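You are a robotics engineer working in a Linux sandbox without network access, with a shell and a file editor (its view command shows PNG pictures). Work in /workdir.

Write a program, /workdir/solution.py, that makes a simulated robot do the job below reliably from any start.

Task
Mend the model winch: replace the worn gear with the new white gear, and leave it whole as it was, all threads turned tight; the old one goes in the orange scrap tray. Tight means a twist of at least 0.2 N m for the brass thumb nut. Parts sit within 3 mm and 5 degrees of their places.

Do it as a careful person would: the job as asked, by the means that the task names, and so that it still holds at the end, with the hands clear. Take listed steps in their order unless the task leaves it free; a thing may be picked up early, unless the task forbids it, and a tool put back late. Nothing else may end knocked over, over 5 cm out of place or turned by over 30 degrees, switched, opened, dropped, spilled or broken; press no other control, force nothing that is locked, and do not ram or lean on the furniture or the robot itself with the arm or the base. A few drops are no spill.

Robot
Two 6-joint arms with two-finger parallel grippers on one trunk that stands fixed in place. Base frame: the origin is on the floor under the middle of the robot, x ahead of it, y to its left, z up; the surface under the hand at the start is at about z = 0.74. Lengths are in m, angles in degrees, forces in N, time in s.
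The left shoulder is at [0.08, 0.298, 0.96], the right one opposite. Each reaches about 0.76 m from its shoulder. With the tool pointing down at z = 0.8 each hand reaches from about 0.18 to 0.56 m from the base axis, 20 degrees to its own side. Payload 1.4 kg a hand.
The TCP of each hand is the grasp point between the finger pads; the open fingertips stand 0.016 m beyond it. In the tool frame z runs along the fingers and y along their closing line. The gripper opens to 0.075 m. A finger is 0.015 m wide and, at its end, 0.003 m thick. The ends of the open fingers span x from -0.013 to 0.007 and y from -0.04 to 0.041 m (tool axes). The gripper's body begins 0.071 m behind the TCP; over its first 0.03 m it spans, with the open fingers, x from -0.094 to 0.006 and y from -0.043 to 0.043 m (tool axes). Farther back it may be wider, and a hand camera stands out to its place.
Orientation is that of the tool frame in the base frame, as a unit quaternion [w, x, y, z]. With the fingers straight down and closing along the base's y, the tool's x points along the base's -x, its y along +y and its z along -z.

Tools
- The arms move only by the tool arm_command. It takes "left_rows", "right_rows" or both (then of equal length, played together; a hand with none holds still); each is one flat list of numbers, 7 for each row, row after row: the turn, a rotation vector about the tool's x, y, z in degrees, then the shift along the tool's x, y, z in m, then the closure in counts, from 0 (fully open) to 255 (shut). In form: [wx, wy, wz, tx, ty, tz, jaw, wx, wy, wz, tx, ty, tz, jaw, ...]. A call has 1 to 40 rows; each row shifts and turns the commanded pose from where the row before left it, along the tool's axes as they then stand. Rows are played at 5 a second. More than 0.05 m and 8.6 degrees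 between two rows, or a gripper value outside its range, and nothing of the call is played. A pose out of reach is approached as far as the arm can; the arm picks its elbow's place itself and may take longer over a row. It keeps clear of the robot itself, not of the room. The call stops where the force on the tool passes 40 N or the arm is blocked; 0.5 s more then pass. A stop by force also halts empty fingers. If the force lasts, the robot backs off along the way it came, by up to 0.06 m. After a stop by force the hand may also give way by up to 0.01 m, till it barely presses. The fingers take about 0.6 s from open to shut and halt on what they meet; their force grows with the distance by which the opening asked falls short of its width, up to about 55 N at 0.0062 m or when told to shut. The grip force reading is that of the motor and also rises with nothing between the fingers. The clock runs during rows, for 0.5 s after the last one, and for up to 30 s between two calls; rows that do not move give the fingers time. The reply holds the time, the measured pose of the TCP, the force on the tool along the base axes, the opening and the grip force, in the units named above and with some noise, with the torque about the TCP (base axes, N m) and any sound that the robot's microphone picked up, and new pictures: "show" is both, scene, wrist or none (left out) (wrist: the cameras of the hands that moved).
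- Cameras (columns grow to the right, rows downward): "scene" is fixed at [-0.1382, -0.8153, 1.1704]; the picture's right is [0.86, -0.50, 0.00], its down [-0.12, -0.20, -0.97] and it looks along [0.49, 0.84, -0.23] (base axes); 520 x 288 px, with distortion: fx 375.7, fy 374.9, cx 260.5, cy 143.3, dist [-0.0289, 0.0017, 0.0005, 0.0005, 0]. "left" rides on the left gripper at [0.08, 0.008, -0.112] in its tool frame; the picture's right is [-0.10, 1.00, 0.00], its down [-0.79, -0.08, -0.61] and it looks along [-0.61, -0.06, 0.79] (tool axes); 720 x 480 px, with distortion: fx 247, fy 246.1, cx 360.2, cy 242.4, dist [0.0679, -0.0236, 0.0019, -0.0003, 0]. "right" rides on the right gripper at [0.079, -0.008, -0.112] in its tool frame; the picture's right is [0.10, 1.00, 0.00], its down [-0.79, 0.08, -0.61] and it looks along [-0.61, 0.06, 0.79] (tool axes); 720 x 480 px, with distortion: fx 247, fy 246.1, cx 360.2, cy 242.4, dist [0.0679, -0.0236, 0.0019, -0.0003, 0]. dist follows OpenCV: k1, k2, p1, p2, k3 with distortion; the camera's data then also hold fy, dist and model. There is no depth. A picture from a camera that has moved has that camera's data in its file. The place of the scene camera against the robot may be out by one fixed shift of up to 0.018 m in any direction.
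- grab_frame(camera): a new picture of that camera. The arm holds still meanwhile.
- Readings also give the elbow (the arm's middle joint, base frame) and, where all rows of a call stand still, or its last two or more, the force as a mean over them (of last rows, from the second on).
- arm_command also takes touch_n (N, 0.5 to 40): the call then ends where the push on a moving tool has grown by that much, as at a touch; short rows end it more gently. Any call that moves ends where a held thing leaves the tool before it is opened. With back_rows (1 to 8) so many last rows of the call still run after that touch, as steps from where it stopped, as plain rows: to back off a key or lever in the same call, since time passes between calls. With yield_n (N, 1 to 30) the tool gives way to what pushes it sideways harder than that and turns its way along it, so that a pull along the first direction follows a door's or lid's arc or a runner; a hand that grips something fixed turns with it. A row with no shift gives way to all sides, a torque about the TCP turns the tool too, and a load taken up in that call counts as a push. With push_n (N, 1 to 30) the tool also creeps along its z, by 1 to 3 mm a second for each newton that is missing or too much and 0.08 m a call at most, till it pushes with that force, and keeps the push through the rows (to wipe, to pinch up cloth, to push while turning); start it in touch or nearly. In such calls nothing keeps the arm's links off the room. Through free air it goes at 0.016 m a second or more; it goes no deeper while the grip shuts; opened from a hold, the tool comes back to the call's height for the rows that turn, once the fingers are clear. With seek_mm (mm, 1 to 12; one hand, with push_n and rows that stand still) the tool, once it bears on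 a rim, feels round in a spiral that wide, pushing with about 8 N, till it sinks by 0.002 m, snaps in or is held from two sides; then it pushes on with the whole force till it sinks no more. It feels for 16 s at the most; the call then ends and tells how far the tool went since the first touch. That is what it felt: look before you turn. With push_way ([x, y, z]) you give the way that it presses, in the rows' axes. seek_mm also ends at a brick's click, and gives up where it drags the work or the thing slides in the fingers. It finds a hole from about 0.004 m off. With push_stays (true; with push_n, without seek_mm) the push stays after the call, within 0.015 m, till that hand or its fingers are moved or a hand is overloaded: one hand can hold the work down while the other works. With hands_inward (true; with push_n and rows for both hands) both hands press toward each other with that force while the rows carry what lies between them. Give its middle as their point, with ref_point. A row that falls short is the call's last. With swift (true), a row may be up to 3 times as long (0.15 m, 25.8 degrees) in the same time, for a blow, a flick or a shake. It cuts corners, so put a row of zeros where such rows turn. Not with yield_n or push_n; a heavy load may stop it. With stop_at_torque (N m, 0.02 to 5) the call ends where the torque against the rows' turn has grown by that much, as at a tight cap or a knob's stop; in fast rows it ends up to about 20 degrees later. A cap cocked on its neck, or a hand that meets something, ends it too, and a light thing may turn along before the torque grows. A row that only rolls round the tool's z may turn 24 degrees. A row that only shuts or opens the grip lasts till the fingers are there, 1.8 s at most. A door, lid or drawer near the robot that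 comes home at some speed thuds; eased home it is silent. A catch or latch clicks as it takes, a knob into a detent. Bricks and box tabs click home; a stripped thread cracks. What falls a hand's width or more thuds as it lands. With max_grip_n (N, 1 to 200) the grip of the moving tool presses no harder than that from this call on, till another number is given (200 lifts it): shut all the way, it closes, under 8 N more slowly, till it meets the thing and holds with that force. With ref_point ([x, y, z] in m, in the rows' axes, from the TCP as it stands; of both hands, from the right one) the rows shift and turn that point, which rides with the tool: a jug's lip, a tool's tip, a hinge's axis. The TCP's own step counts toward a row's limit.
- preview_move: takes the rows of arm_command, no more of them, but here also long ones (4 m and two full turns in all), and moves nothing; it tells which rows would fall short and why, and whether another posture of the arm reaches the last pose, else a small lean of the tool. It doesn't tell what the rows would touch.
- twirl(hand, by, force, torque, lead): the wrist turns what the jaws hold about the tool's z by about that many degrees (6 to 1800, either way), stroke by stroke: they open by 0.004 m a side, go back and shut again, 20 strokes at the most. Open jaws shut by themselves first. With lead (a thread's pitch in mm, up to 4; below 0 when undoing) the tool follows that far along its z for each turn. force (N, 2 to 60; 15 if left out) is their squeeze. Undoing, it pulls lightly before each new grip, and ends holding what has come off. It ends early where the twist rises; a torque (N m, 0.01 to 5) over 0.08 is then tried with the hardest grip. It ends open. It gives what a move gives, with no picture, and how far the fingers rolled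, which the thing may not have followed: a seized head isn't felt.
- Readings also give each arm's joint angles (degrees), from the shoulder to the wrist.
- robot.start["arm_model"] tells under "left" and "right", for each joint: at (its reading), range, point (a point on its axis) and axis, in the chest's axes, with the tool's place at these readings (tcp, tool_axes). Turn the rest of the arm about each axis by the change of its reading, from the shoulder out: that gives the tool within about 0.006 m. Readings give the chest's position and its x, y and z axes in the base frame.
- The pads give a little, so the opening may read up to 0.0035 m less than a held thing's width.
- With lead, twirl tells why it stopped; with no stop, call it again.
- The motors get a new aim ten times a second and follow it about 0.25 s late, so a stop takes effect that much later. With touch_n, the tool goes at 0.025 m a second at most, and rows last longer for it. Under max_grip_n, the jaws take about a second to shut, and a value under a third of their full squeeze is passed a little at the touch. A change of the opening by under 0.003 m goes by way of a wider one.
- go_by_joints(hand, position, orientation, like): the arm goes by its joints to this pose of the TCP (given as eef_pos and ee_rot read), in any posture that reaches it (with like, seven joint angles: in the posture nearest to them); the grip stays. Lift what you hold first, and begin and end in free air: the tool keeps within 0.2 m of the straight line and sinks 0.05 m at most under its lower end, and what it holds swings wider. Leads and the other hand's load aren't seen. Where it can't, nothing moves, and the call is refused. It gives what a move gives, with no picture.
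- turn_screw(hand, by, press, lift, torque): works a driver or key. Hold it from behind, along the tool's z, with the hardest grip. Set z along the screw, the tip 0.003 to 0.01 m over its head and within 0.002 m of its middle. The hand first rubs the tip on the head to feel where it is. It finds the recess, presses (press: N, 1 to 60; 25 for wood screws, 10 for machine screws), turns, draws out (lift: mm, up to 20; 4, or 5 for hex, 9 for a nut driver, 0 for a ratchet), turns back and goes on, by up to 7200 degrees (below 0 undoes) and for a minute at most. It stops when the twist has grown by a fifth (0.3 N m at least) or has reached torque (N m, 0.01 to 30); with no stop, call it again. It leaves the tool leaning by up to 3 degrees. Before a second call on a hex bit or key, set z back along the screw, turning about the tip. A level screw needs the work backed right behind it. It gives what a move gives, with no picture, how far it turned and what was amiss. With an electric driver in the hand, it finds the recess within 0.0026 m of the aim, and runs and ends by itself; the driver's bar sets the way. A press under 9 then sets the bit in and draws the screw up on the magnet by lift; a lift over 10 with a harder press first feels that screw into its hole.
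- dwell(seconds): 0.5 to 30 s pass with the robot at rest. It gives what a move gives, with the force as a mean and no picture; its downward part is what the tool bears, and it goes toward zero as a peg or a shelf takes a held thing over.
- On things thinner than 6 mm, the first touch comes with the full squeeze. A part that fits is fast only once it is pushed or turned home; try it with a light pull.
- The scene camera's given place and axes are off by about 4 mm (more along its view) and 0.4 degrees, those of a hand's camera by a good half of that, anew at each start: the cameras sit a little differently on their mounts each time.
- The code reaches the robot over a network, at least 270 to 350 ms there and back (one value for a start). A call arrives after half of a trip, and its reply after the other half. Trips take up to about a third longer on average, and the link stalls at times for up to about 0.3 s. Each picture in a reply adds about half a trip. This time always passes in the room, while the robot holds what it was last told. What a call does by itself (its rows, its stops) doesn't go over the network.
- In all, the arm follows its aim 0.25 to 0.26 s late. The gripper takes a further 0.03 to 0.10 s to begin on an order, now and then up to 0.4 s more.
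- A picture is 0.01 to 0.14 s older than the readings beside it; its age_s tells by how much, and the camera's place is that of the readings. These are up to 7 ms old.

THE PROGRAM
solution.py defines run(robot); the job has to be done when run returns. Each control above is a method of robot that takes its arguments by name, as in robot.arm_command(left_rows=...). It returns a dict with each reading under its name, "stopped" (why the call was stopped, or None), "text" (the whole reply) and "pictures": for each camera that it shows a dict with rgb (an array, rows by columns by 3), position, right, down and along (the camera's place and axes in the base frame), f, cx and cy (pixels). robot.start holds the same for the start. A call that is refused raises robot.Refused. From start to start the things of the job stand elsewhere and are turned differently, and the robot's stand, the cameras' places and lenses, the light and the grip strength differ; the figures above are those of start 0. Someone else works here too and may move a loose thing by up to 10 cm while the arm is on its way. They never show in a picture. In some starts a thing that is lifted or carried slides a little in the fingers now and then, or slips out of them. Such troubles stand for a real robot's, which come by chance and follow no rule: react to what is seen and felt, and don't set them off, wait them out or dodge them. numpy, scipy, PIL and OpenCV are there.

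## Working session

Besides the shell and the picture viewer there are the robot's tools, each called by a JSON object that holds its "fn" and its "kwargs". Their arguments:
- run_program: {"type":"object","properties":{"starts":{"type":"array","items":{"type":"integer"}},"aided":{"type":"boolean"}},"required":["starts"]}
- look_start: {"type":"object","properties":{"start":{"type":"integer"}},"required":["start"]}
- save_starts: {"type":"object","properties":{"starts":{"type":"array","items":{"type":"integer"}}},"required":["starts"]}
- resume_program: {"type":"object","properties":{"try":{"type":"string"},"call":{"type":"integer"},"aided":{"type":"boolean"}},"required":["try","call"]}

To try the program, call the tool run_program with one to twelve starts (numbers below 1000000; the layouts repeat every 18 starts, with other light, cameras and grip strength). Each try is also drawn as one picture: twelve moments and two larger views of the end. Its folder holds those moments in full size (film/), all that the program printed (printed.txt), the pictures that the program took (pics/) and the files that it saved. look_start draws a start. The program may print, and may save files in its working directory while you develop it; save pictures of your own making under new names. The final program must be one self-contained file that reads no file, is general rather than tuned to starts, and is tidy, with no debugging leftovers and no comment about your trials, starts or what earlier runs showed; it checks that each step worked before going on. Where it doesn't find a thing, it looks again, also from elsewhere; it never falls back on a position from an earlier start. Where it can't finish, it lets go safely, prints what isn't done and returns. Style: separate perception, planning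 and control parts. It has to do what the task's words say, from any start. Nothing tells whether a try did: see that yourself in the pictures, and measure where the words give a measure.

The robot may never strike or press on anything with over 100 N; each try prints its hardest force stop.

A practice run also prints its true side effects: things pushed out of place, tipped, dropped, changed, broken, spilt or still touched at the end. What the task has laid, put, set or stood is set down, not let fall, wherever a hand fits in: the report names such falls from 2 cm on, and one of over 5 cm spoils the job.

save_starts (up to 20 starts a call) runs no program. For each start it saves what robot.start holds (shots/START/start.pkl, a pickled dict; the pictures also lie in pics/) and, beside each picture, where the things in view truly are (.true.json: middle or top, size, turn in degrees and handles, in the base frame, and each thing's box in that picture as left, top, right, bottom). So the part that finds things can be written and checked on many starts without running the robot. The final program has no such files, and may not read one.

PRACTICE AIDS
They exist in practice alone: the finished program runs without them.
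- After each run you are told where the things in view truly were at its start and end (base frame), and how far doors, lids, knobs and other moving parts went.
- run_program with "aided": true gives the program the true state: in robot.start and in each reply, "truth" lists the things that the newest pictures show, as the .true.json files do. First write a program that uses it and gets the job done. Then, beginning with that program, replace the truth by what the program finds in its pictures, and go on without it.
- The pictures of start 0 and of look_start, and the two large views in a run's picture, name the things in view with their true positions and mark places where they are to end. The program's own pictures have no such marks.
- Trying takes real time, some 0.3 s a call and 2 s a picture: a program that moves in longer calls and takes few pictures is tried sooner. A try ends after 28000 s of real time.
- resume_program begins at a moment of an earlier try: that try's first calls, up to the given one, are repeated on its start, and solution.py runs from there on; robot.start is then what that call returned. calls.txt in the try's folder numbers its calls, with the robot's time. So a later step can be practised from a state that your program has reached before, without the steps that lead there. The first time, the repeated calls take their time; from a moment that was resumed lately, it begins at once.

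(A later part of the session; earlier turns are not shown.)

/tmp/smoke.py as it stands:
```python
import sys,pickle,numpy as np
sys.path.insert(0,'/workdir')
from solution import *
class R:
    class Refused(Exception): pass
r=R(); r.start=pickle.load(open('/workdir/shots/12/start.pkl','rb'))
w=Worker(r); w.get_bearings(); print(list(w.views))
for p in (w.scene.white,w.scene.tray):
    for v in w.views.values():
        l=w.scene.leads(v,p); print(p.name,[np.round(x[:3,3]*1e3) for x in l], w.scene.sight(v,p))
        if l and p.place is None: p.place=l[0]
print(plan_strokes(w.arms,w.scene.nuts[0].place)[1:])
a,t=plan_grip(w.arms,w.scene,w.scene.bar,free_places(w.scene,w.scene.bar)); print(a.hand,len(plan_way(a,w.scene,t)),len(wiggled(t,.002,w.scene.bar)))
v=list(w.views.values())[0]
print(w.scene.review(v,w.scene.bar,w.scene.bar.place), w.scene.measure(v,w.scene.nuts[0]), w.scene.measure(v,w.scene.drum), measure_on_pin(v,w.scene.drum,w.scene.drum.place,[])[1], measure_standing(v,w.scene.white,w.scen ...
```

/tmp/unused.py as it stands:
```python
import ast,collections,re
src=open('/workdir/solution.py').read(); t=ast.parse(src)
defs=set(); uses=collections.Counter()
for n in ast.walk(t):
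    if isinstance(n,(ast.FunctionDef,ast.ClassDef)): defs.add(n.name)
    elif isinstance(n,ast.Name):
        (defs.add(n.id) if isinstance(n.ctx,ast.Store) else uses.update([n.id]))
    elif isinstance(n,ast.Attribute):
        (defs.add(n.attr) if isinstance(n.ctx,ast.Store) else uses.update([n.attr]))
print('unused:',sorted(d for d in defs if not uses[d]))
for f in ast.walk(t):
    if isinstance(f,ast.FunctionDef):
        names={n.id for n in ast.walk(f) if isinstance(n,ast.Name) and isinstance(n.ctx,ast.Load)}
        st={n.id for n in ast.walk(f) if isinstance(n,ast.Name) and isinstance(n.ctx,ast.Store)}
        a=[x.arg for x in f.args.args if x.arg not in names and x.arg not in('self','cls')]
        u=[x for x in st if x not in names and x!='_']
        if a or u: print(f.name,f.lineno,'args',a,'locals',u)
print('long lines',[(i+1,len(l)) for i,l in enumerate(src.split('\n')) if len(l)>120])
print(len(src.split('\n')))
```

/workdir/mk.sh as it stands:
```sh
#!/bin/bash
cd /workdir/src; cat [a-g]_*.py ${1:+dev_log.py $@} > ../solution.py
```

```bash
cd /workdir; ./mk.sh; d=$(ls -d runs/*_start20187 | tail -1); echo $d; cut -c1-190 $d/trace.txt | grep -v "^[0-9]* [0-9]*s *look.*jump [01]\.[0-9]mm 0\.[0-9]d$" | head -90
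```

```text
runs/048_start20187
4 683s take bearing bar
4 683s  travel left (-61.1 160.4 17.5) y79 t0
6 694s   look l (-67.4 154.9 91.7) y78 t1 gap 47.0 F[0.0, 0.4, -0.1] M0.05 fit 90/97  jump 4.4mm 0.8d
6 694s  = measure True bearin (-67.3 131.9 0.0) y-11.8 t0.0  68/126
6 694s  = measure True first  (-42.1 130.3 0.0) y-0.0 t0.0  39/71
10 698s  = measure True bearin (-67.1 132.4 0.0) y-11.8 t0.0  58/114
12 700s  = measure False bearin (-67.1 132.4 0.0) y-11.8 t0.0  49/111
12 700s  = align [1.99 0.18 0.21] of [2.  2.5 3. ]
12 700s  travel left (-60.7 162.8 17.5) y78 t0
15 706s  = measure True bearin (-67.2 132.2 0.0) y-12.0 t0.0  59/115
15 706s  = measure True first  (-42.1 130.5 0.0) y-0.0 t0.0  34/70
18 710s  = measure True bearin (-67.0 132.4 0.0) y-11.7 t0.0  55/109
18 710s  = align [1.51 0.44 0.22] of [2.  2.5 3. ]
21 713s  = measure True bearin (-66.8 132.7 0.0) y-11.6 t0.0  55/107
21 713s  = align [1.04 0.22 0.13] of [1.2 1.4 2. ]
23 717s  = measure False bearin (-66.8 132.7 0.0) y-11.6 t0.0  31/82
26 720s  look l (-61.5 162.2 29.8) y78 t0 gap 28.0 F[-0.7, -0.5, -2.2] M0.02 fit 58/66  jump 1.2mm 0.2d bearin (-67.7 132.7 10.6) y-11.6 t0.2  47/88 52/92 59/89
26 720s set_down bearing bar
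26 720s  travel left (-98.0 196.1 19.2) y90 t0
28 724s   look l (-101.7 194.0 76.2) y89 t1 gap 28.0 F[0.9, -0.9, -0.5] M-0.03 fit 45/45  jump 1.4mm 0.4d bearin (-102.4 163.9 57.0) y-0.6 t1.1  47/89 48/91 56/88
28 724s  = measure True first  (-34.7 128.0 0.0) y0.0 t0.0  65/79
32 728s  look l (-96.7 196.4 42.8) y90 t0 gap 28.0 F[-1.1, -0.4, 0.1] M0.01 fit 40/44 UNLOCATED jump 0.0mm 0.0d bearin (-96.7 166.4 23.5) y0.1 t0.2  47/89 49/90 58/88
32 728s  = align [1.39 0.74 0.2 ] of [2.  2.5 3. ]
32 728s  look l (-96.7 196.4 42.8) y90 t0 gap 28.0 F[-1.1, -0.4, 0.1] M0.01 fit 40/44 UNLOCATED jump 0.0mm 0.0d bearin (-96.7 166.4 23.5) y0.1 t0.2  47/89 49/90 58/88
32 728s  = measure True first  (-35.4 128.0 0.0) y0.0 t0.0  54/79
32 728s  lower (-98.0 196.1 19.2)
33 733s   look l (-96.9 196.7 18.7) y90 t0 gap 28.0 F[0.8, -0.2, -0.5] M0.03 fit 30/31 UNLOCATED jump 0.0mm 0.0d bearin (-96.8 166.7 -0.6) y0.2 t0.2  47/88 53/92 57/88
33 733s  = lower lacks -0.5 l (-96.9 196.7 18.7) y90 t0 gap 28.0 F[0.8, -0.2, -0.5] M0.03
36 739s  = measure True bearin (-95.1 164.7 0.0) y0.2 t0.0  95/112
36 739s take bearing bar
36 739s  travel left (-95.1 165.7 17.5) y-90 t0
38 748s   look l (-93.8 166.1 73.9) y-89 t1 gap 46.9 F[-0.4, 0.8, -0.2] M0.01 fit 82/85  jump 2.1mm 0.9d
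38 748s  = measure True bearin (-95.6 164.8 0.0) y0.2 t0.0  129/129
38 748s  = measure True first  (-34.8 129.1 0.0) y0.0 t0.0  42/53
41 751s  = measure True bearin (-96.0 166.7 0.0) y0.5 t0.0  128/129
41 751s  = align [1.22 1.11 0.38] of [2.  2.5 3. ]
44 755s  = measure True bearin (-96.1 166.9 0.0) y0.6 t0.0  120/129
44 755s  = align [0.63 0.82 0.22] of [1.2 1.4 2. ]
46 760s  = measure True bearin (-96.4 166.3 0.0) y0.4 t0.0  80/95
49 763s  look l (-97.2 167.8 30.6) y-90 t0 gap 27.5 F[0.1, 0.7, -1.0] M0.00 fit 11/52 UNLOCATED jump 0.0mm 0.0d bearin (-97.4 166.1 13.5) y0.4 t0.3  85/95 85/95 85/95
49 763s thread bearing bar
49 763s  travel left (-0.1 1.9 83.1) y-90 t0
51 770s   look l (3.7 2.9 130.4) y-91 t1 gap 27.5 F[-1.4, 0.7, -1.9] M-0.04 fit 171/189  jump 3.7mm 0.3d bearin (3.7 1.1 113.3) y-0.6 t0.6  85/95 89/95 89/95
54 773s  look l (0.3 2.5 113.1) y-90 t0 gap 27.5 F[-2.5, 0.6, -0.4] M0.01 fit 204/219  jump 0.9mm 0.1d bearin (0.2 0.7 96.0) y-0.2 t0.2  77/95 77/95 77/95
54 773s  = align [0.56 1.22 0.24] of [2.  2.5 3. ]
54 773s  feel_onto_pins (-0.2 0.6 66.0)
55 774s   look l (-0.1 2.9 112.0) y-90 t0 gap 27.5 F[0.7, -1.3, -0.9] M0.01 fit 214/228  jump 1.2mm 0.2d bearin (-0.2 1.1 94.9) y-0.1 t0.2  79/95 79/95 77/95
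56 776s   look l (-0.4 2.1 110.3) y-90 t0 gap 27.5 F[0.8, 0.8, -1.4] M-0.01 fit 201/217  jump 0.4mm 0.1d bearin (-0.6 0.4 93.2) y-0.2 t0.1  75/95 76/95 76/95
57 778s   look l (-0.4 1.8 109.9) y-90 t0 gap 27.5 F[-0.4, 0.3, -0.9] M-0.04 fit 203/218  jump 0.6mm 0.2d bearin (-0.5 0.2 92.7) y-0.2 t0.1  76/95 76/95 76/95
58 779s   look l (0.2 1.5 106.7) y-90 t0 gap 27.5 F[1.6, -1.5, -0.3] M-0.05 fit 211/226  jump 0.6mm 0.2d bearin (0.1 -0.2 89.6) y0.2 t0.1  72/95 76/95 76/95
59 780s   look l (-0.4 1.5 105.9) y-90 t0 gap 27.5 F[-1.4, 1.6, -0.6] M0.00 fit 205/217  jump 0.6mm 0.2d bearin (-0.5 -0.2 88.8) y0.2 t0.0  73/95 75/95 74/95
60 782s   look l (-0.6 1.7 105.5) y-90 t0 gap 27.5 F[0.0, -0.9, -0.2] M0.06 fit 207/219  jump 0.6mm 0.2d bearin (-0.7 0.0 88.4) y0.2 t0.1  74/95 76/95 75/95
61 783s   look l (-0.5 2.4 103.8) y-90 t0 gap 27.5 F[0.0, -0.4, 0.3] M0.06 fit 206/217  jump 0.8mm 0.1d bearin (-0.6 0.7 86.6) y-0.1 t0.2  71/95 75/95 75/95
62 785s   look l (-0.4 2.4 103.7) y-90 t0 gap 27.5 F[-0.3, 1.4, -0.1] M0.03 fit 205/217  jump 0.7mm 0.2d bearin (-0.6 0.8 86.6) y-0.1 t0.2  71/95 74/95 74/95
63 786s   look l (-0.3 2.5 103.7) y-90 t0 gap 27.5 F[-2.4, 1.3, -1.0] M0.03 fit 203/217  jump 0.4mm 0.1d bearin (-0.5 0.9 86.5) y-0.1 t0.2  71/95 74/95 75/95
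64 788s   look l (-0.1 2.5 102.6) y-90 t0 gap 27.5 F[-0.5, 0.3, -0.4] M0.01 fit 210/227  jump 0.5mm 0.2d bearin (-0.2 0.9 85.5) y-0.0 t0.2  69/95 74/95 74/95
65 789s   look l (0.0 2.7 97.7) y-90 t0 gap 27.5 F[-0.1, -0.3, -0.6] M-0.01 fit 209/224  jump 0.6mm 0.1d bearin (-0.1 1.0 80.6) y0.0 t0.0  67/95 69/95 69/95
65 789s  = feel_onto_pins True
65 789s  lower (0.0 2.6 83.1)
66 792s   look l (-0.1 3.0 84.1) y-90 t0 gap 27.5 F[0.6, -0.4, 3.0] M-0.02 fit 205/223  jump 0.8mm 0.2d bearin (-0.1 1.3 67.0) y0.0 t0.2  65/95 66/95 66/95
66 792s  = lower lacks 1.0 l (-0.1 3.0 84.1) y-90 t0 gap 27.5 F[0.6, -0.4, 3.0] M-0.02
69 796s  = measure True bearin (-0.1 0.9 66.9) y0.0 t0.0  84/102
69 796s take first thumb nut
69 796s  travel left (-35.5 128.4 19.5) y50 t0
72 807s  = measure True first  (-34.9 128.5 0.0) y0.0 t0.0  67/79
75 811s  = measure True first  (-34.8 128.9 0.0) y0.0 t0.0  61/79
75 811s  = align [0.52 0.4  0.18] of [2.  2.5 3. ]
78 814s  = measure True first  (-34.8 128.8 0.0) y0.0 t0.0  64/79
78 814s  = align [0.5  0.98 0.25] of [1.2 1.4 2. ]
80 818s  = measure True first  (-35.0 129.0 0.0) y0.0 t0.0  36/50
83 820s  look l (-34.3 128.6 31.2) y50 t0 gap 24.7 F[2.6, 0.2, -2.3] M-0.01 fit 87/95  jump 1.3mm 0.2d first  (-34.0 128.9 12.6) y0.0 t0.1  40/50 35/51 39/50
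83 820s thread first thumb nut
83 820s  travel left (-0.5 63.3 98.6) y-49 t0
86 830s   look l (0.1 64.9 129.4) y-49 t1 gap 24.7 F[-1.1, 1.0, -0.4] M0.02 fit 219/230  jump 1.4mm 0.3d first  (0.6 64.4 110.8) y-99.2 t0.7  40/50 40/51 40/50
89 833s  look l (-0.7 64.1 115.0) y-49 t1 gap 24.7 F[-0.9, -0.4, -0.8] M-0.04 fit 210/224  jump 0.5mm 0.1d first  (-0.4 63.7 96.5) y-99.8 t0.2  43/50 43/51 41/51
89 833s  = align [0.79 1.47 0.24] of [2.  2.5 3. ]
89 833s  feel_onto_pins (-0.2 63.0 80.0)
90 835s   look l (-1.0 64.0 111.5) y-50 t0 gap 24.7 F[-2.3, 0.4, -0.6] M0.02 fit 211/223  jump 0.3mm 0.2d first  (-0.8 63.6 92.9) y-99.9 t0.3  43/50 44/51 43/51
91 836s   look l (-1.2 63.3 109.1) y-50 t0 gap 24.7 F[1.2, -0.3, -0.4] M0.01 fit 207/221  jump 0.5mm 0.2d first  (-1.0 62.9 90.5) y-99.9 t0.3  45/50 45/51 42/51
92 838s   look l (-0.6 63.1 107.0) y-50 t0 gap 24.7 F[3.1, -0.2, -0.5] M0.00 fit 207/222  jump 0.4mm 0.0d first  (-0.4 62.7 88.4) y-99.9 t0.1  46/50 45/51 43/51
93 839s   look l (-1.1 63.3 105.3) y-50 t0 gap 24.7 F[-1.3, 0.3, 0.2] M0.00 fit 206/221  jump 0.5mm 0.2d first  (-0.9 62.9 86.8) y-99.9 t0.1  45/50 46/50 42/51
94 840s   look l (-0.6 63.1 105.3) y-50 t0 gap 24.7 F[0.6, -0.2, 0.0] M0.02 fit 207/222  jump 0.5mm 0.1d first  (-0.3 62.7 86.7) y-99.9 t0.0  46/50 46/50 43/51
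95 842s   look l (-0.2 63.0 104.5) y-50 t0 gap 24.7 F[0.3, 0.3, 0.6] M-0.01 fit 206/222  jump 0.3mm 0.1d first  (0.1 62.6 85.9) y-99.9 t0.1  46/50 44/51 43/52
96 843s   look l (-0.8 63.4 102.6) y-50 t0 gap 24.7 F[-0.5, -0.7, 0.1] M-0.02 fit 204/220  jump 0.3mm 0.1d first  (-0.6 63.0 84.0) y-99.9 t0.0  46/50 45/51 43/51
97 849s   look l (-0.5 63.8 99.1) y-49 t1 gap 24.7 F[-0.4, 0.6, -1.0] M0.01 fit 203/219  jump 0.5mm 0.2d first  (-0.2 63.5 80.6) y-99.8 t0.2  47/50 44/51 46/51
97 849s  = feel_onto_pins True
97 849s  lower (-0.5 63.4 98.6)
98 851s   look l (-0.4 63.8 99.1) y-49 t1 gap 24.7 F[-0.9, 0.2, 1.0] M-0.03 fit 205/219  jump 0.5mm 0.1d first  (-0.1 63.5 80.5) y-99.8 t0.2  47/50 43/51 44/51
98 851s  = lower lacks 0.5 l (-0.4 63.8 99.1) y-49 t1 gap 24.7 F[-0.9, 0.2, 1.0] M-0.03
101 856s  = measure True first  (-0.2 62.9 80.1) y0.2 t0.0  75/80
```

```bash
cd /workdir && ./mk.sh && python3 /tmp/unused.py; grep -c "open(\|pickle\|truth" solution.py; python3 /tmp/smoke.py 2>&1 | tail -3; cp solution.py old/solution_049.py; rm -rf old/src_049; cp -r src old/src_049; diff old/solution_046.py solution.py
```

```text
unused: ['_', '__init__']
likeness 584 args ['light'] locals []
long lines []
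1847
0
(0, np.int64(225), np.int64(460))
left 12 24
True False False 20 115
664c664
<     width, tip_height, holds = 28 * MM, 1.5 * MM, (0.0, -18 * MM, 18 * MM)
---
>     width, tip_height, holds = 28 * MM, 1.5 * MM, np.array([0, -18, 18, -32, 32, -46, 46]) * MM
1034,1035c1034,1038
< def plan_grip(arms, scene, part, places, tilts=TILTS):
<     """The arm and the tool's pose for taking the part so that it can go to one of the places; or None."""
---
> def plan_grip(arms, scene, part, places, easy=False):
>     """The arm and the tool's pose for taking the part so that it can go to one of the places; or None.
> 
>     An easy grip, as is wanted for fitting, leans little and is near the part's middle.
>     """
1037c1040
<     for tilt in tilts:
---
>     for tilt in EASY_TILTS if easy else TILTS:
1040,1042c1043,1045
<                 off_centre = abs(apply(grip, PINCH)[1]) / (4 * MM)
<                 effort = (tilt / 25) ** 2 + off_centre + (0.3 if arm.parked else 0)
<                 if effort >= best:
---
>                 off_centre = abs(apply(grip, PINCH)[1])
>                 effort = (tilt / 25) ** 2 + off_centre / (4 * MM) + (0.3 if arm.parked else 0)
>                 if effort >= best or (easy and off_centre > 20 * MM):
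1768c1771
<         if plan_grip(worker.arms, scene, part, [scene.seat(part)], EASY_TILTS) is None:
---
>         if plan_grip(worker.arms, scene, part, [scene.seat(part)], easy=True) is None:
```

{"fn": "run_program", "kwargs": {"starts": [30018,30037,30056,30075,30094,30113,30123,30136,30157,30168,30188,30215]}}

```text
start 30018: the program ran to its end; ended at 1058 s after 560 calls; force stops 0; side effects: none; picture: runs/049_start30018/film.png
truly, at the start (base frame, m): white gear middle [0.229, 0.05, 0.765], turned -9.0 degrees; winch drum middle [0.38, 0.118, 0.798], turned -90.0 degrees; bearing bar middle [0.38, 0.135, 0.823], turned -90.0 degrees; brass thumb nut middle [0.38, 0.197, 0.834], turned -90.0 degrees; brass thumb nut middle [0.38, 0.073, 0.834], turned -90.0 degrees; worn gear middle [0.38, 0.151, 0.789], turned -90.0 degrees; orange scrap tray top [0.396, -0.046, 0.757], turned 69.0 degrees; orange scrap tray middle [0.396, -0.046, 0.763], turned 69.0 degrees; winch housing middle [0.38, 0.135, 0.796], turned -90.0 degrees; winch repair board middle [0.34, 0.135, 0.75], turned -90.0 degrees; folded club t-shirt middle [0.34, -0.263, 0.771], turned -89.0 degrees; folded club t-shirt middle [0.348, -0.258, 0.75], turned -91.0 degrees; winch leaflet middle [0.64, 0.307, 0.873], turned -89.0 degrees; teal club t-shirt middle [0.654, -0.057, 0.775], its own corners (two of the hem, then the upper outer ends) [[0.68, -0.1, 0.741], [0.643, -0.06, 0.741], [0.679, 0.053, 0.741], [0.688, -0.027, 0.741]], the middle of its top edge [0.673, -0.033, 0.806], 16% lying open
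truly, at the end (base frame, m): white gear middle [0.38, 0.151, 0.789], turned -32.0 degrees; winch drum middle [0.38, 0.118, 0.798], turned -92.0 degrees; bearing bar middle [0.38, 0.134, 0.823], turned -90.0 degrees; brass thumb nut middle [0.38, 0.197, 0.834], turned -38.0 degrees; brass thumb nut middle [0.38, 0.073, 0.834], turned -111.0 degrees; worn gear middle [0.397, -0.045, 0.769], turned -41.0 degrees; orange scrap tray top [0.396, -0.046, 0.757], turned 69.0 degrees; folded club t-shirt middle [0.34, -0.263, 0.771], turned -89.0 degrees; folded club t-shirt middle [0.348, -0.258, 0.75], turned -91.0 degrees; winch repair board middle [0.34, 0.135, 0.75], turned -90.0 degrees; winch housing middle [0.38, 0.135, 0.796], turned -90.0 degrees
Once more, as the bearing bar slipped in the fingers.
The first thumb nut is down and tight, at a twist of 0.45 N m.
The second thumb nut is down and tight, at a twist of 0.42 N m.
Done: the winch is whole, with the white gear in it, and the worn gear lies in the tray.

start 30037: the program ran to its end; ended at 1128 s after 555 calls; force stops 0; side effects: none; picture: runs/049_start30037/film.png
truly, at the start (base frame, m): white gear middle [0.302, -0.021, 0.765], turned -62.0 degrees; winch drum middle [0.43, -0.032, 0.798], turned -90.0 degrees; bearing bar middle [0.43, -0.015, 0.823], turned -90.0 degrees; brass thumb nut middle [0.43, 0.047, 0.834], turned -90.0 degrees; brass thumb nut middle [0.43, -0.077, 0.834], turned -90.0 degrees; worn gear middle [0.43, 0.001, 0.789], turned -90.0 degrees; orange scrap tray top [0.288, -0.178, 0.757], turned 66.0 degrees; orange scrap tray middle [0.288, -0.178, 0.763], turned 66.0 degrees; winch housing middle [0.43, -0.015, 0.796], turned -90.0 degrees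; winch repair board middle [0.39, -0.015, 0.75], turned -90.0 degrees; folded club t-shirt middle [0.39, -0.413, 0.771], turned -89.0 degrees; folded club t-shirt middle [0.398, -0.408, 0.75], turned -91.0 degrees
truly, at the end (base frame, m): white gear middle [0.43, 0.001, 0.789], turned -19.0 degrees; winch drum middle [0.43, -0.032, 0.798], turned -93.0 degrees; bearing bar middle [0.43, -0.015, 0.823], turned -91.0 degrees; brass thumb nut middle [0.43, 0.047, 0.834], turned -102.0 degrees; brass thumb nut middle [0.43, -0.077, 0.834], turned -106.0 degrees; worn gear middle [0.29, -0.184, 0.769], turned -174.0 degrees; orange scrap tray top [0.288, -0.178, 0.757], turned 66.0 degrees; folded club t-shirt middle [0.39, -0.413, 0.771], turned -89.0 degrees; folded club t-shirt middle [0.398, -0.408, 0.75], turned -91.0 degrees; orange scrap tray middle [0.288, -0.178, 0.763], turned 66.0 degrees
Once more, as the bearing bar does not get down.
The first thumb nut is down and tight, at a twist of 0.39 N m.
The second thumb nut is down and tight, at a twist of 0.42 N m.
Done: the winch is whole, with the white gear in it, and the worn gear lies in the tray.

start 30056: the program ran to its end; ended at 1246 s after 624 calls; force stops 0; side effects: none; picture: runs/049_start30056/film.png
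truly, at the start (base frame, m): white gear middle [0.502, 0.269, 0.765], turned -173.0 degrees; winch drum middle [0.48, 0.119, 0.798], turned -90.0 degrees; bearing bar middle [0.48, 0.135, 0.823], turned -90.0 degrees; brass thumb nut middle [0.48, 0.197, 0.834], turned -90.0 degrees; brass thumb nut middle [0.48, 0.073, 0.834], turned -90.0 degrees; worn gear middle [0.48, 0.152, 0.789], turned -90.0 degrees; orange scrap tray top [0.452, -0.025, 0.757], turned 121.0 degrees; orange scrap tray middle [0.452, -0.025, 0.763], turned 121.0 degrees; winch repair board middle [0.44, 0.135, 0.75], turned -90.0 degrees; winch housing middle [0.48, 0.135, 0.796], turned -90.0 degrees; folded club t-shirt middle [0.44, -0.263, 0.771], turned -89.0 degrees; folded club t-shirt middle [0.448, -0.258, 0.75], turned -91.0 degrees
truly, at the end (base frame, m): white gear middle [0.48, 0.151, 0.789], turned 97.0 degrees; winch drum middle [0.48, 0.118, 0.798], turned -98.0 degrees; bearing bar middle [0.48, 0.135, 0.823], turned -91.0 degrees; brass thumb nut middle [0.48, 0.197, 0.834], turned -108.0 degrees; brass thumb nut middle [0.48, 0.073, 0.834], turned -104.0 degrees; worn gear middle [0.453, -0.026, 0.769], turned -49.0 degrees; orange scrap tray top [0.452, -0.025, 0.757], turned 121.0 degrees; folded club t-shirt middle [0.44, -0.263, 0.771], turned -89.0 degrees; folded club t-shirt middle [0.448, -0.258, 0.75], turned -91.0 degrees; winch repair board middle [0.44, 0.135, 0.75], turned -90.0 degrees
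Once more, as the bearing bar slipped in the fingers.
The first thumb nut is down and tight, at a twist of 0.41 N m.
The second thumb nut is down and tight, at a twist of 0.50 N m.
Done: the winch is whole, with the white gear in it, and the worn gear lies in the tray.

start 30075: the program ran to its end; ended at 1220 s after 577 calls; force stops 0; side effects: none; picture: runs/049_start30075/film.png
truly, at the start (base frame, m): white gear middle [0.355, -0.132, 0.765], turned 99.0 degrees; winch drum middle [0.43, 0.018, 0.798], turned -90.0 degrees; bearing bar middle [0.43, 0.035, 0.823], turned -90.0 degrees; brass thumb nut middle [0.43, 0.097, 0.834], turned -90.0 degrees; brass thumb nut middle [0.43, -0.027, 0.834], turned -90.0 degrees; worn gear middle [0.43, 0.051, 0.789], turned -90.0 degrees; orange scrap tray top [0.445, -0.165, 0.757], turned -90.0 degrees; orange scrap tray middle [0.445, -0.165, 0.763], turned -90.0 degrees; winch repair board middle [0.39, 0.035, 0.75], turned -90.0 degrees; winch housing middle [0.43, 0.035, 0.796], turned -90.0 degrees; folded club t-shirt middle [0.39, -0.363, 0.771], turned -89.0 degrees; folded club t-shirt middle [0.398, -0.358, 0.75], turned -91.0 degrees; teal club t-shirt middle [0.704, -0.157, 0.775], its own corners (two of the hem, then the upper outer ends) [[0.73, -0.2, 0.741], [0.693, -0.16, 0.741], [0.729, -0.047, 0.741], [0.738, -0.127, 0.741]], the middle of its top edge [0.723, -0.133, 0.806], 16% lying open
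truly, at the end (base frame, m): white gear middle [0.43, 0.052, 0.789], turned 65.0 degrees; winch drum middle [0.43, 0.019, 0.798], turned -86.0 degrees; bearing bar middle [0.43, 0.035, 0.823], turned -90.0 degrees; brass thumb nut middle [0.43, 0.097, 0.834], turned -91.0 degrees; brass thumb nut middle [0.429, -0.027, 0.834], turned 15.0 degrees; worn gear middle [0.453, -0.165, 0.769], turned -140.0 degrees; orange scrap tray top [0.445, -0.165, 0.757], turned -90.0 degrees; folded club t-shirt middle [0.39, -0.363, 0.771], turned -89.0 degrees; folded club t-shirt middle [0.398, -0.358, 0.75], turned -91.0 degrees; orange scrap tray middle [0.445, -0.165, 0.763], turned -90.0 degrees
The first thumb nut is down and tight, at a twist of 0.44 N m.
The second thumb nut is down and tight, at a twist of 0.42 N m.
Done: the winch is whole, with the white gear in it, and the worn gear lies in the tray.

start 30094: the program ran to its end; ended at 1038 s after 553 calls; force stops 0; side effects: none; picture: runs/049_start30094/film.png
truly, at the start (base frame, m): white gear middle [0.409, 0.311, 0.765], turned -148.0 degrees; winch drum middle [0.48, 0.169, 0.798], turned -90.0 degrees; bearing bar middle [0.48, 0.185, 0.823], turned -90.0 degrees; brass thumb nut middle [0.48, 0.247, 0.834], turned -90.0 degrees; brass thumb nut middle [0.48, 0.123, 0.834], turned -90.0 degrees; worn gear middle [0.48, 0.202, 0.789], turned -90.0 degrees; orange scrap tray top [0.458, -0.007, 0.757], turned -34.0 degrees; orange scrap tray middle [0.458, -0.007, 0.763], turned -34.0 degrees; winch repair board middle [0.44, 0.185, 0.75], turned -90.0 degrees; folded club t-shirt middle [0.44, -0.213, 0.771], turned -89.0 degrees; winch housing middle [0.48, 0.185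, 0.796], turned -90.0 degrees; folded club t-shirt middle [0.448, -0.208, 0.75], turned -91.0 degrees
truly, at the end (base frame, m): white gear middle [0.48, 0.201, 0.789], turned 115.0 degrees; winch drum middle [0.48, 0.168, 0.798], turned -90.0 degrees; bearing bar middle [0.48, 0.185, 0.823], turned -90.0 degrees; brass thumb nut middle [0.48, 0.247, 0.834], turned -110.0 degrees; brass thumb nut middle [0.48, 0.123, 0.834], turned 162.0 degrees; worn gear middle [0.46, -0.005, 0.769], turned -36.0 degrees; orange scrap tray top [0.458, -0.007, 0.757], turned -34.0 degrees; folded club t-shirt middle [0.44, -0.213, 0.771], turned -89.0 degrees; folded club t-shirt middle [0.448, -0.208, 0.75], turned -91.0 degrees; winch repair board middle [0.44, 0.185, 0.75], turned -90.0 degrees; winch housing middle [0.48, 0.185, 0.796], turned -90.0 degrees
The first thumb nut is down and tight, at a twist of 0.46 N m.
The second thumb nut is down and tight, at a twist of 0.46 N m.
Done: the winch is whole, with the white gear in it, and the worn gear lies in the tray.

start 30113: the program ran to its end; ended at 1305 s after 589 calls; force stops 0; side effects: none; picture: runs/049_start30113/film.png
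truly, at the start (base frame, m): white gear middle [0.345, -0.242, 0.765], turned -97.0 degrees; winch drum middle [0.48, -0.031, 0.798], turned -90.0 degrees; bearing bar middle [0.48, -0.015, 0.823], turned -90.0 degrees; brass thumb nut middle [0.48, 0.047, 0.834], turned -90.0 degrees; brass thumb nut middle [0.48, -0.077, 0.834], turned -90.0 degrees; worn gear middle [0.48, 0.002, 0.789], turned -90.0 degrees; orange scrap tray top [0.495, -0.215, 0.757], turned -90.0 degrees; winch repair board middle [0.44, -0.015, 0.75], turned -90.0 degrees; winch housing middle [0.48, -0.015, 0.796], turned -90.0 degrees; orange scrap tray middle [0.495, -0.215, 0.763], turned -90.0 degrees; folded club t-shirt middle [0.44, -0.413, 0.771], turned -89.0 degrees; folded club t-shirt middle [0.448, -0.408, 0.75], turned -91.0 degrees
truly, at the end (base frame, m): white gear middle [0.48, 0.001, 0.789], turned 67.0 degrees; winch drum middle [0.48, -0.032, 0.798], turned -97.0 degrees; bearing bar middle [0.48, -0.015, 0.823], turned -90.0 degrees; brass thumb nut middle [0.48, 0.047, 0.834], turned -112.0 degrees; brass thumb nut middle [0.48, -0.077, 0.834], turned -40.0 degrees; worn gear middle [0.498, -0.214, 0.769], turned -160.0 degrees; orange scrap tray top [0.495, -0.215, 0.757], turned -90.0 degrees; folded club t-shirt middle [0.44, -0.413, 0.771], turned -89.0 degrees; folded club t-shirt middle [0.448, -0.408, 0.75], turned -91.0 degrees; orange scrap tray middle [0.495, -0.215, 0.763], turned -90.0 degrees
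The first thumb nut is down and tight, at a twist of 0.55 N m.
The second thumb nut is down and tight, at a twist of 0.45 N m.
Done: the winch is whole, with the white gear in it, and the worn gear lies in the tray.

start 30123: the program ran to its end; ended at 1073 s after 528 calls; force stops 0; side effects: none; picture: runs/049_start30123/film.png
truly, at the start (base frame, m): white gear middle [0.358, 0.054, 0.765], turned -19.0 degrees; winch drum middle [0.48, 0.118, 0.798], turned -90.0 degrees; bearing bar middle [0.48, 0.135, 0.823], turned -90.0 degrees; brass thumb nut middle [0.48, 0.197, 0.834], turned -90.0 degrees; brass thumb nut middle [0.48, 0.073, 0.834], turned -90.0 degrees; worn gear middle [0.48, 0.151, 0.789], turned -90.0 degrees; orange scrap tray top [0.528, -0.01, 0.757], turned -179.0 degrees; winch housing middle [0.48, 0.135, 0.796], turned -90.0 degrees; winch repair board middle [0.44, 0.135, 0.75], turned -90.0 degrees; orange scrap tray middle [0.528, -0.01, 0.763], turned -179.0 degrees; folded club t-shirt middle [0.44, -0.263, 0.771], turned -89.0 degrees; folded club t-shirt middle [0.448, -0.258, 0.75], turned -91.0 degrees; winch leaflet middle [0.751, 0.296, 0.873], turned -86.0 degrees
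truly, at the end (base frame, m): white gear middle [0.48, 0.151, 0.789], turned -75.0 degrees; winch drum middle [0.48, 0.119, 0.798], turned -91.0 degrees; bearing bar middle [0.48, 0.135, 0.823], turned -90.0 degrees; brass thumb nut middle [0.48, 0.197, 0.834], turned -91.0 degrees; brass thumb nut middle [0.48, 0.073, 0.834], turned -138.0 degrees; worn gear middle [0.518, -0.012, 0.769], turned -50.0 degrees; orange scrap tray top [0.528, -0.01, 0.757], turned -179.0 degrees; folded club t-shirt middle [0.44, -0.263, 0.771], turned -89.0 degrees; folded club t-shirt middle [0.448, -0.258, 0.75], turned -91.0 degrees; winch repair board middle [0.44, 0.135, 0.75], turned -90.0 degrees; winch housing middle [0.48, 0.135, 0.796], turned -90.0 degrees
The first thumb nut is down and tight, at a twist of 0.41 N m.
The second thumb nut is down and tight, at a twist of 0.48 N m.
Done: the winch is whole, with the white gear in it, and the worn gear lies in the tray.

start 30136: the program ran to its end; ended at 1531 s after 773 calls; force stops 0; side effects: none; picture: runs/049_start30136/film.png
truly, at the start (base frame, m): white gear middle [0.443, 0.06, 0.765], turned -81.0 degrees; winch drum middle [0.53, 0.119, 0.798], turned -90.0 degrees; bearing bar middle [0.53, 0.135, 0.823], turned -90.0 degrees; brass thumb nut middle [0.53, 0.197, 0.834], turned -90.0 degrees; brass thumb nut middle [0.53, 0.073, 0.834], turned -90.0 degrees; worn gear middle [0.53, 0.152, 0.789], turned -90.0 degrees; orange scrap tray top [0.545, -0.065, 0.757], turned -90.0 degrees; winch repair board middle [0.49, 0.135, 0.75], turned -90.0 degrees; winch housing middle [0.53, 0.135, 0.796], turned -90.0 degrees; orange scrap tray middle [0.545, -0.065, 0.763], turned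 -90.0 degrees; folded club t-shirt middle [0.49, -0.263, 0.771], turned -89.0 degrees; folded club t-shirt middle [0.498, -0.258, 0.75], turned -91.0 degrees
truly, at the end (base frame, m): white gear middle [0.53, 0.151, 0.789], turned -121.0 degrees; winch drum middle [0.53, 0.118, 0.798], turned -95.0 degrees; bearing bar middle [0.53, 0.134, 0.823], turned -91.0 degrees; brass thumb nut middle [0.53, 0.197, 0.834], turned -150.0 degrees; brass thumb nut middle [0.53, 0.073, 0.834], turned -103.0 degrees; worn gear middle [0.547, -0.064, 0.769], turned -144.0 degrees; orange scrap tray top [0.545, -0.065, 0.757], turned -90.0 degrees; folded club t-shirt middle [0.49, -0.263, 0.771], turned -89.0 degrees; folded club t-shirt middle [0.498, -0.258, 0.75], turned -91.0 degrees
Once more, as no place for the worn gear is in reach.
The first thumb nut is down and tight, at a twist of 0.39 N m.
The second thumb nut is down and tight, at a twist of 0.34 N m.
Done: the winch is whole, with the white gear in it, and the worn gear lies in the tray.

start 30157: the program ran to its end; ended at 1382 s after 675 calls; force stops 0; side effects: none; picture: runs/049_start30157/film.png
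truly, at the start (base frame, m): white gear middle [0.428, 0.189, 0.765], turned 44.0 degrees; winch drum middle [0.53, 0.168, 0.798], turned -90.0 degrees; bearing bar middle [0.53, 0.185, 0.823], turned -90.0 degrees; brass thumb nut middle [0.53, 0.247, 0.834], turned -90.0 degrees; brass thumb nut middle [0.53, 0.123, 0.834], turned -90.0 degrees; worn gear middle [0.53, 0.201, 0.789], turned -90.0 degrees; orange scrap tray top [0.441, 0.003, 0.757], turned -153.0 degrees; orange scrap tray middle [0.441, 0.003, 0.763], turned -153.0 degrees; winch repair board middle [0.49, 0.185, 0.75], turned -90.0 degrees; winch housing middle [0.53, 0.185, 0.796], turned -90.0 degrees; folded club t-shirt middle [0.49, -0.213, 0.771], turned -89.0 degrees; folded club t-shirt middle [0.498, -0.208, 0.75], turned -91.0 degrees
truly, at the end (base frame, m): white gear middle [0.53, 0.201, 0.789], turned -32.0 degrees; winch drum middle [0.53, 0.168, 0.798], turned -100.0 degrees; bearing bar middle [0.53, 0.185, 0.823], turned -90.0 degrees; brass thumb nut middle [0.53, 0.247, 0.834], turned -96.0 degrees; brass thumb nut middle [0.53, 0.123, 0.834], turned -131.0 degrees; worn gear middle [0.438, 0.006, 0.769], turned -40.0 degrees; orange scrap tray top [0.441, 0.003, 0.757], turned -153.0 degrees; folded club t-shirt middle [0.49, -0.213, 0.771], turned -89.0 degrees; folded club t-shirt middle [0.498, -0.208, 0.75], turned -91.0 degrees; winch repair board middle [0.49, 0.185, 0.75], turned -90.0 degrees
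The first thumb nut is down and tight, at a twist of 0.37 N m.
The second thumb nut is down and tight, at a twist of 0.38 N m.
Done: the winch is whole, with the white gear in it, and the worn gear lies in the tray.

start 30168: the program ran to its end; ended at 1064 s after 492 calls; force stops 0; side effects: none; picture: runs/049_start30168/film.png
truly, at the start (base frame, m): white gear middle [0.557, 0.08, 0.765], turned 84.0 degrees; winch drum middle [0.48, 0.118, 0.798], turned -90.0 degrees; bearing bar middle [0.48, 0.135, 0.823], turned -90.0 degrees; brass thumb nut middle [0.48, 0.197, 0.834], turned -90.0 degrees; brass thumb nut middle [0.48, 0.073, 0.834], turned -90.0 degrees; worn gear middle [0.48, 0.151, 0.789], turned -90.0 degrees; orange scrap tray top [0.435, -0.034, 0.757], turned -39.0 degrees; winch repair board middle [0.44, 0.135, 0.75], turned -90.0 degrees; winch housing middle [0.48, 0.135, 0.796], turned -90.0 degrees; orange scrap tray middle [0.435, -0.034, 0.763], turned -39.0 degrees; folded club t-shirt middle [0.44, -0.263, 0.771], turned -89.0 degrees; folded club t-shirt middle [0.448, -0.258, 0.75], turned -91.0 degrees
truly, at the end (base frame, m): white gear middle [0.48, 0.152, 0.789], turned 3.0 degrees; winch drum middle [0.48, 0.119, 0.798], turned -92.0 degrees; bearing bar middle [0.48, 0.135, 0.823], turned -90.0 degrees; brass thumb nut middle [0.48, 0.197, 0.834], turned -159.0 degrees; brass thumb nut middle [0.48, 0.073, 0.834], turned 157.0 degrees; worn gear middle [0.436, -0.035, 0.769], turned -37.0 degrees; orange scrap tray top [0.435, -0.034, 0.757], turned -39.0 degrees; folded club t-shirt middle [0.44, -0.263, 0.771], turned -89.0 degrees; folded club t-shirt middle [0.448, -0.258, 0.75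], turned -91.0 degrees; winch repair board middle [0.44, 0.135, 0.75], turned -90.0 degrees
The first thumb nut is down and tight, at a twist of 0.44 N m.
The second thumb nut is down and tight, at a twist of 0.42 N m.
Done: the winch is whole, with the white gear in it, and the worn gear lies in the tray.

start 30188: the program ran to its end; ended at 1101 s after 555 calls; force stops 0; side effects: none; picture: runs/049_start30188/film.png
truly, at the start (base frame, m): white gear middle [0.376, 0.019, 0.765], turned 59.0 degrees; winch drum middle [0.48, 0.119, 0.798], turned -90.0 degrees; bearing bar middle [0.48, 0.135, 0.823], turned -90.0 degrees; brass thumb nut middle [0.48, 0.197, 0.834], turned -90.0 degrees; brass thumb nut middle [0.48, 0.073, 0.834], turned -90.0 degrees; worn gear middle [0.48, 0.152, 0.789], turned -90.0 degrees; orange scrap tray top [0.476, -0.033, 0.757], turned -6.0 degrees; orange scrap tray middle [0.476, -0.033, 0.763], turned -6.0 degrees; winch repair board middle [0.44, 0.135, 0.75], turned -90.0 degrees; winch housing middle [0.48, 0.135, 0.796], turned -90.0 degrees; folded club t-shirt middle [0.44, -0.263, 0.771], turned -89.0 degrees; folded club t-shirt middle [0.448, -0.258, 0.75], turned -91.0 degrees
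truly, at the end (base frame, m): white gear middle [0.48, 0.152, 0.789], turned 12.0 degrees; winch drum middle [0.48, 0.119, 0.798], turned -97.0 degrees; bearing bar middle [0.48, 0.135, 0.823], turned -90.0 degrees; brass thumb nut middle [0.48, 0.198, 0.834], turned -144.0 degrees; brass thumb nut middle [0.48, 0.074, 0.834], turned -62.0 degrees; worn gear middle [0.477, -0.027, 0.769], turned -17.0 degrees; orange scrap tray top [0.476, -0.033, 0.757], turned -6.0 degrees; folded club t-shirt middle [0.44, -0.263, 0.771], turned -89.0 degrees; folded club t-shirt middle [0.448, -0.258, 0.75], turned -91.0 degrees; winch repair board middle [0.44, 0.135, 0.75], turned -90.0 degrees; winch housing middle [0.48, 0.136, 0.796], turned -90.0 degrees
The first thumb nut is down and tight, at a twist of 0.48 N m.
The second thumb nut is down and tight, at a twist of 0.49 N m.
Done: the winch is whole, with the white gear in it, and the worn gear lies in the tray.

start 30215: the program ran to its end; ended at 1009 s after 526 calls; force stops 0; side effects: none; picture: runs/049_start30215/film.png
truly, at the start (base frame, m): white gear middle [0.28, 0.086, 0.765], turned 68.0 degrees; winch drum middle [0.38, 0.068, 0.798], turned -90.0 degrees; bearing bar middle [0.38, 0.085, 0.823], turned -90.0 degrees; brass thumb nut middle [0.38, 0.147, 0.834], turned -90.0 degrees; brass thumb nut middle [0.38, 0.023, 0.834], turned -90.0 degrees; worn gear middle [0.38, 0.101, 0.789], turned -90.0 degrees; orange scrap tray top [0.357, -0.048, 0.757], turned -177.0 degrees; winch housing middle [0.38, 0.085, 0.796], turned -90.0 degrees; orange scrap tray middle [0.357, -0.048, 0.763], turned -177.0 degrees; winch repair board middle [0.34, 0.085, 0.75], turned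 -90.0 degrees; folded club t-shirt middle [0.34, -0.313, 0.771], turned -89.0 degrees; folded club t-shirt middle [0.348, -0.308, 0.75], turned -91.0 degrees; winch leaflet middle [0.669, 0.269, 0.873], turned -78.0 degrees
truly, at the end (base frame, m): white gear middle [0.38, 0.101, 0.789], turned 21.0 degrees; winch drum middle [0.38, 0.068, 0.798], turned -90.0 degrees; bearing bar middle [0.38, 0.085, 0.823], turned -91.0 degrees; brass thumb nut middle [0.38, 0.147, 0.834], turned -45.0 degrees; brass thumb nut middle [0.38, 0.023, 0.834], turned -84.0 degrees; worn gear middle [0.359, -0.05, 0.769], turned -66.0 degrees; orange scrap tray top [0.357, -0.048, 0.757], turned -177.0 degrees; folded club t-shirt middle [0.34, -0.313, 0.771], turned -89.0 degrees; folded club t-shirt middle [0.348, -0.308, 0.75], turned -91.0 degrees; winch repair board middle [0.34, 0.085, 0.75], turned -90.0 degrees; winch housing middle [0.38, 0.085, 0.796], turned -90.0 degrees
The first thumb nut is down and tight, at a twist of 0.41 N m.
The second thumb nut is down and tight, at a twist of 0.45 N m.
Done: the winch is whole, with the white gear in it, and the worn gear lies in the tray.
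```

```bash
cd /workdir && cmp solution.py runs/049_start30215/solution.py && echo identical; grep -niE "trial|start [0-9]|debug|todo|open\(|pickle|truth" solution.py | head; grep -n "^import\|^from" solution.py
```

```text
identical
8:from contextlib import suppress
10:import cv2
11:import numpy as np
12:from scipy.spatial.transform import Rotation
```

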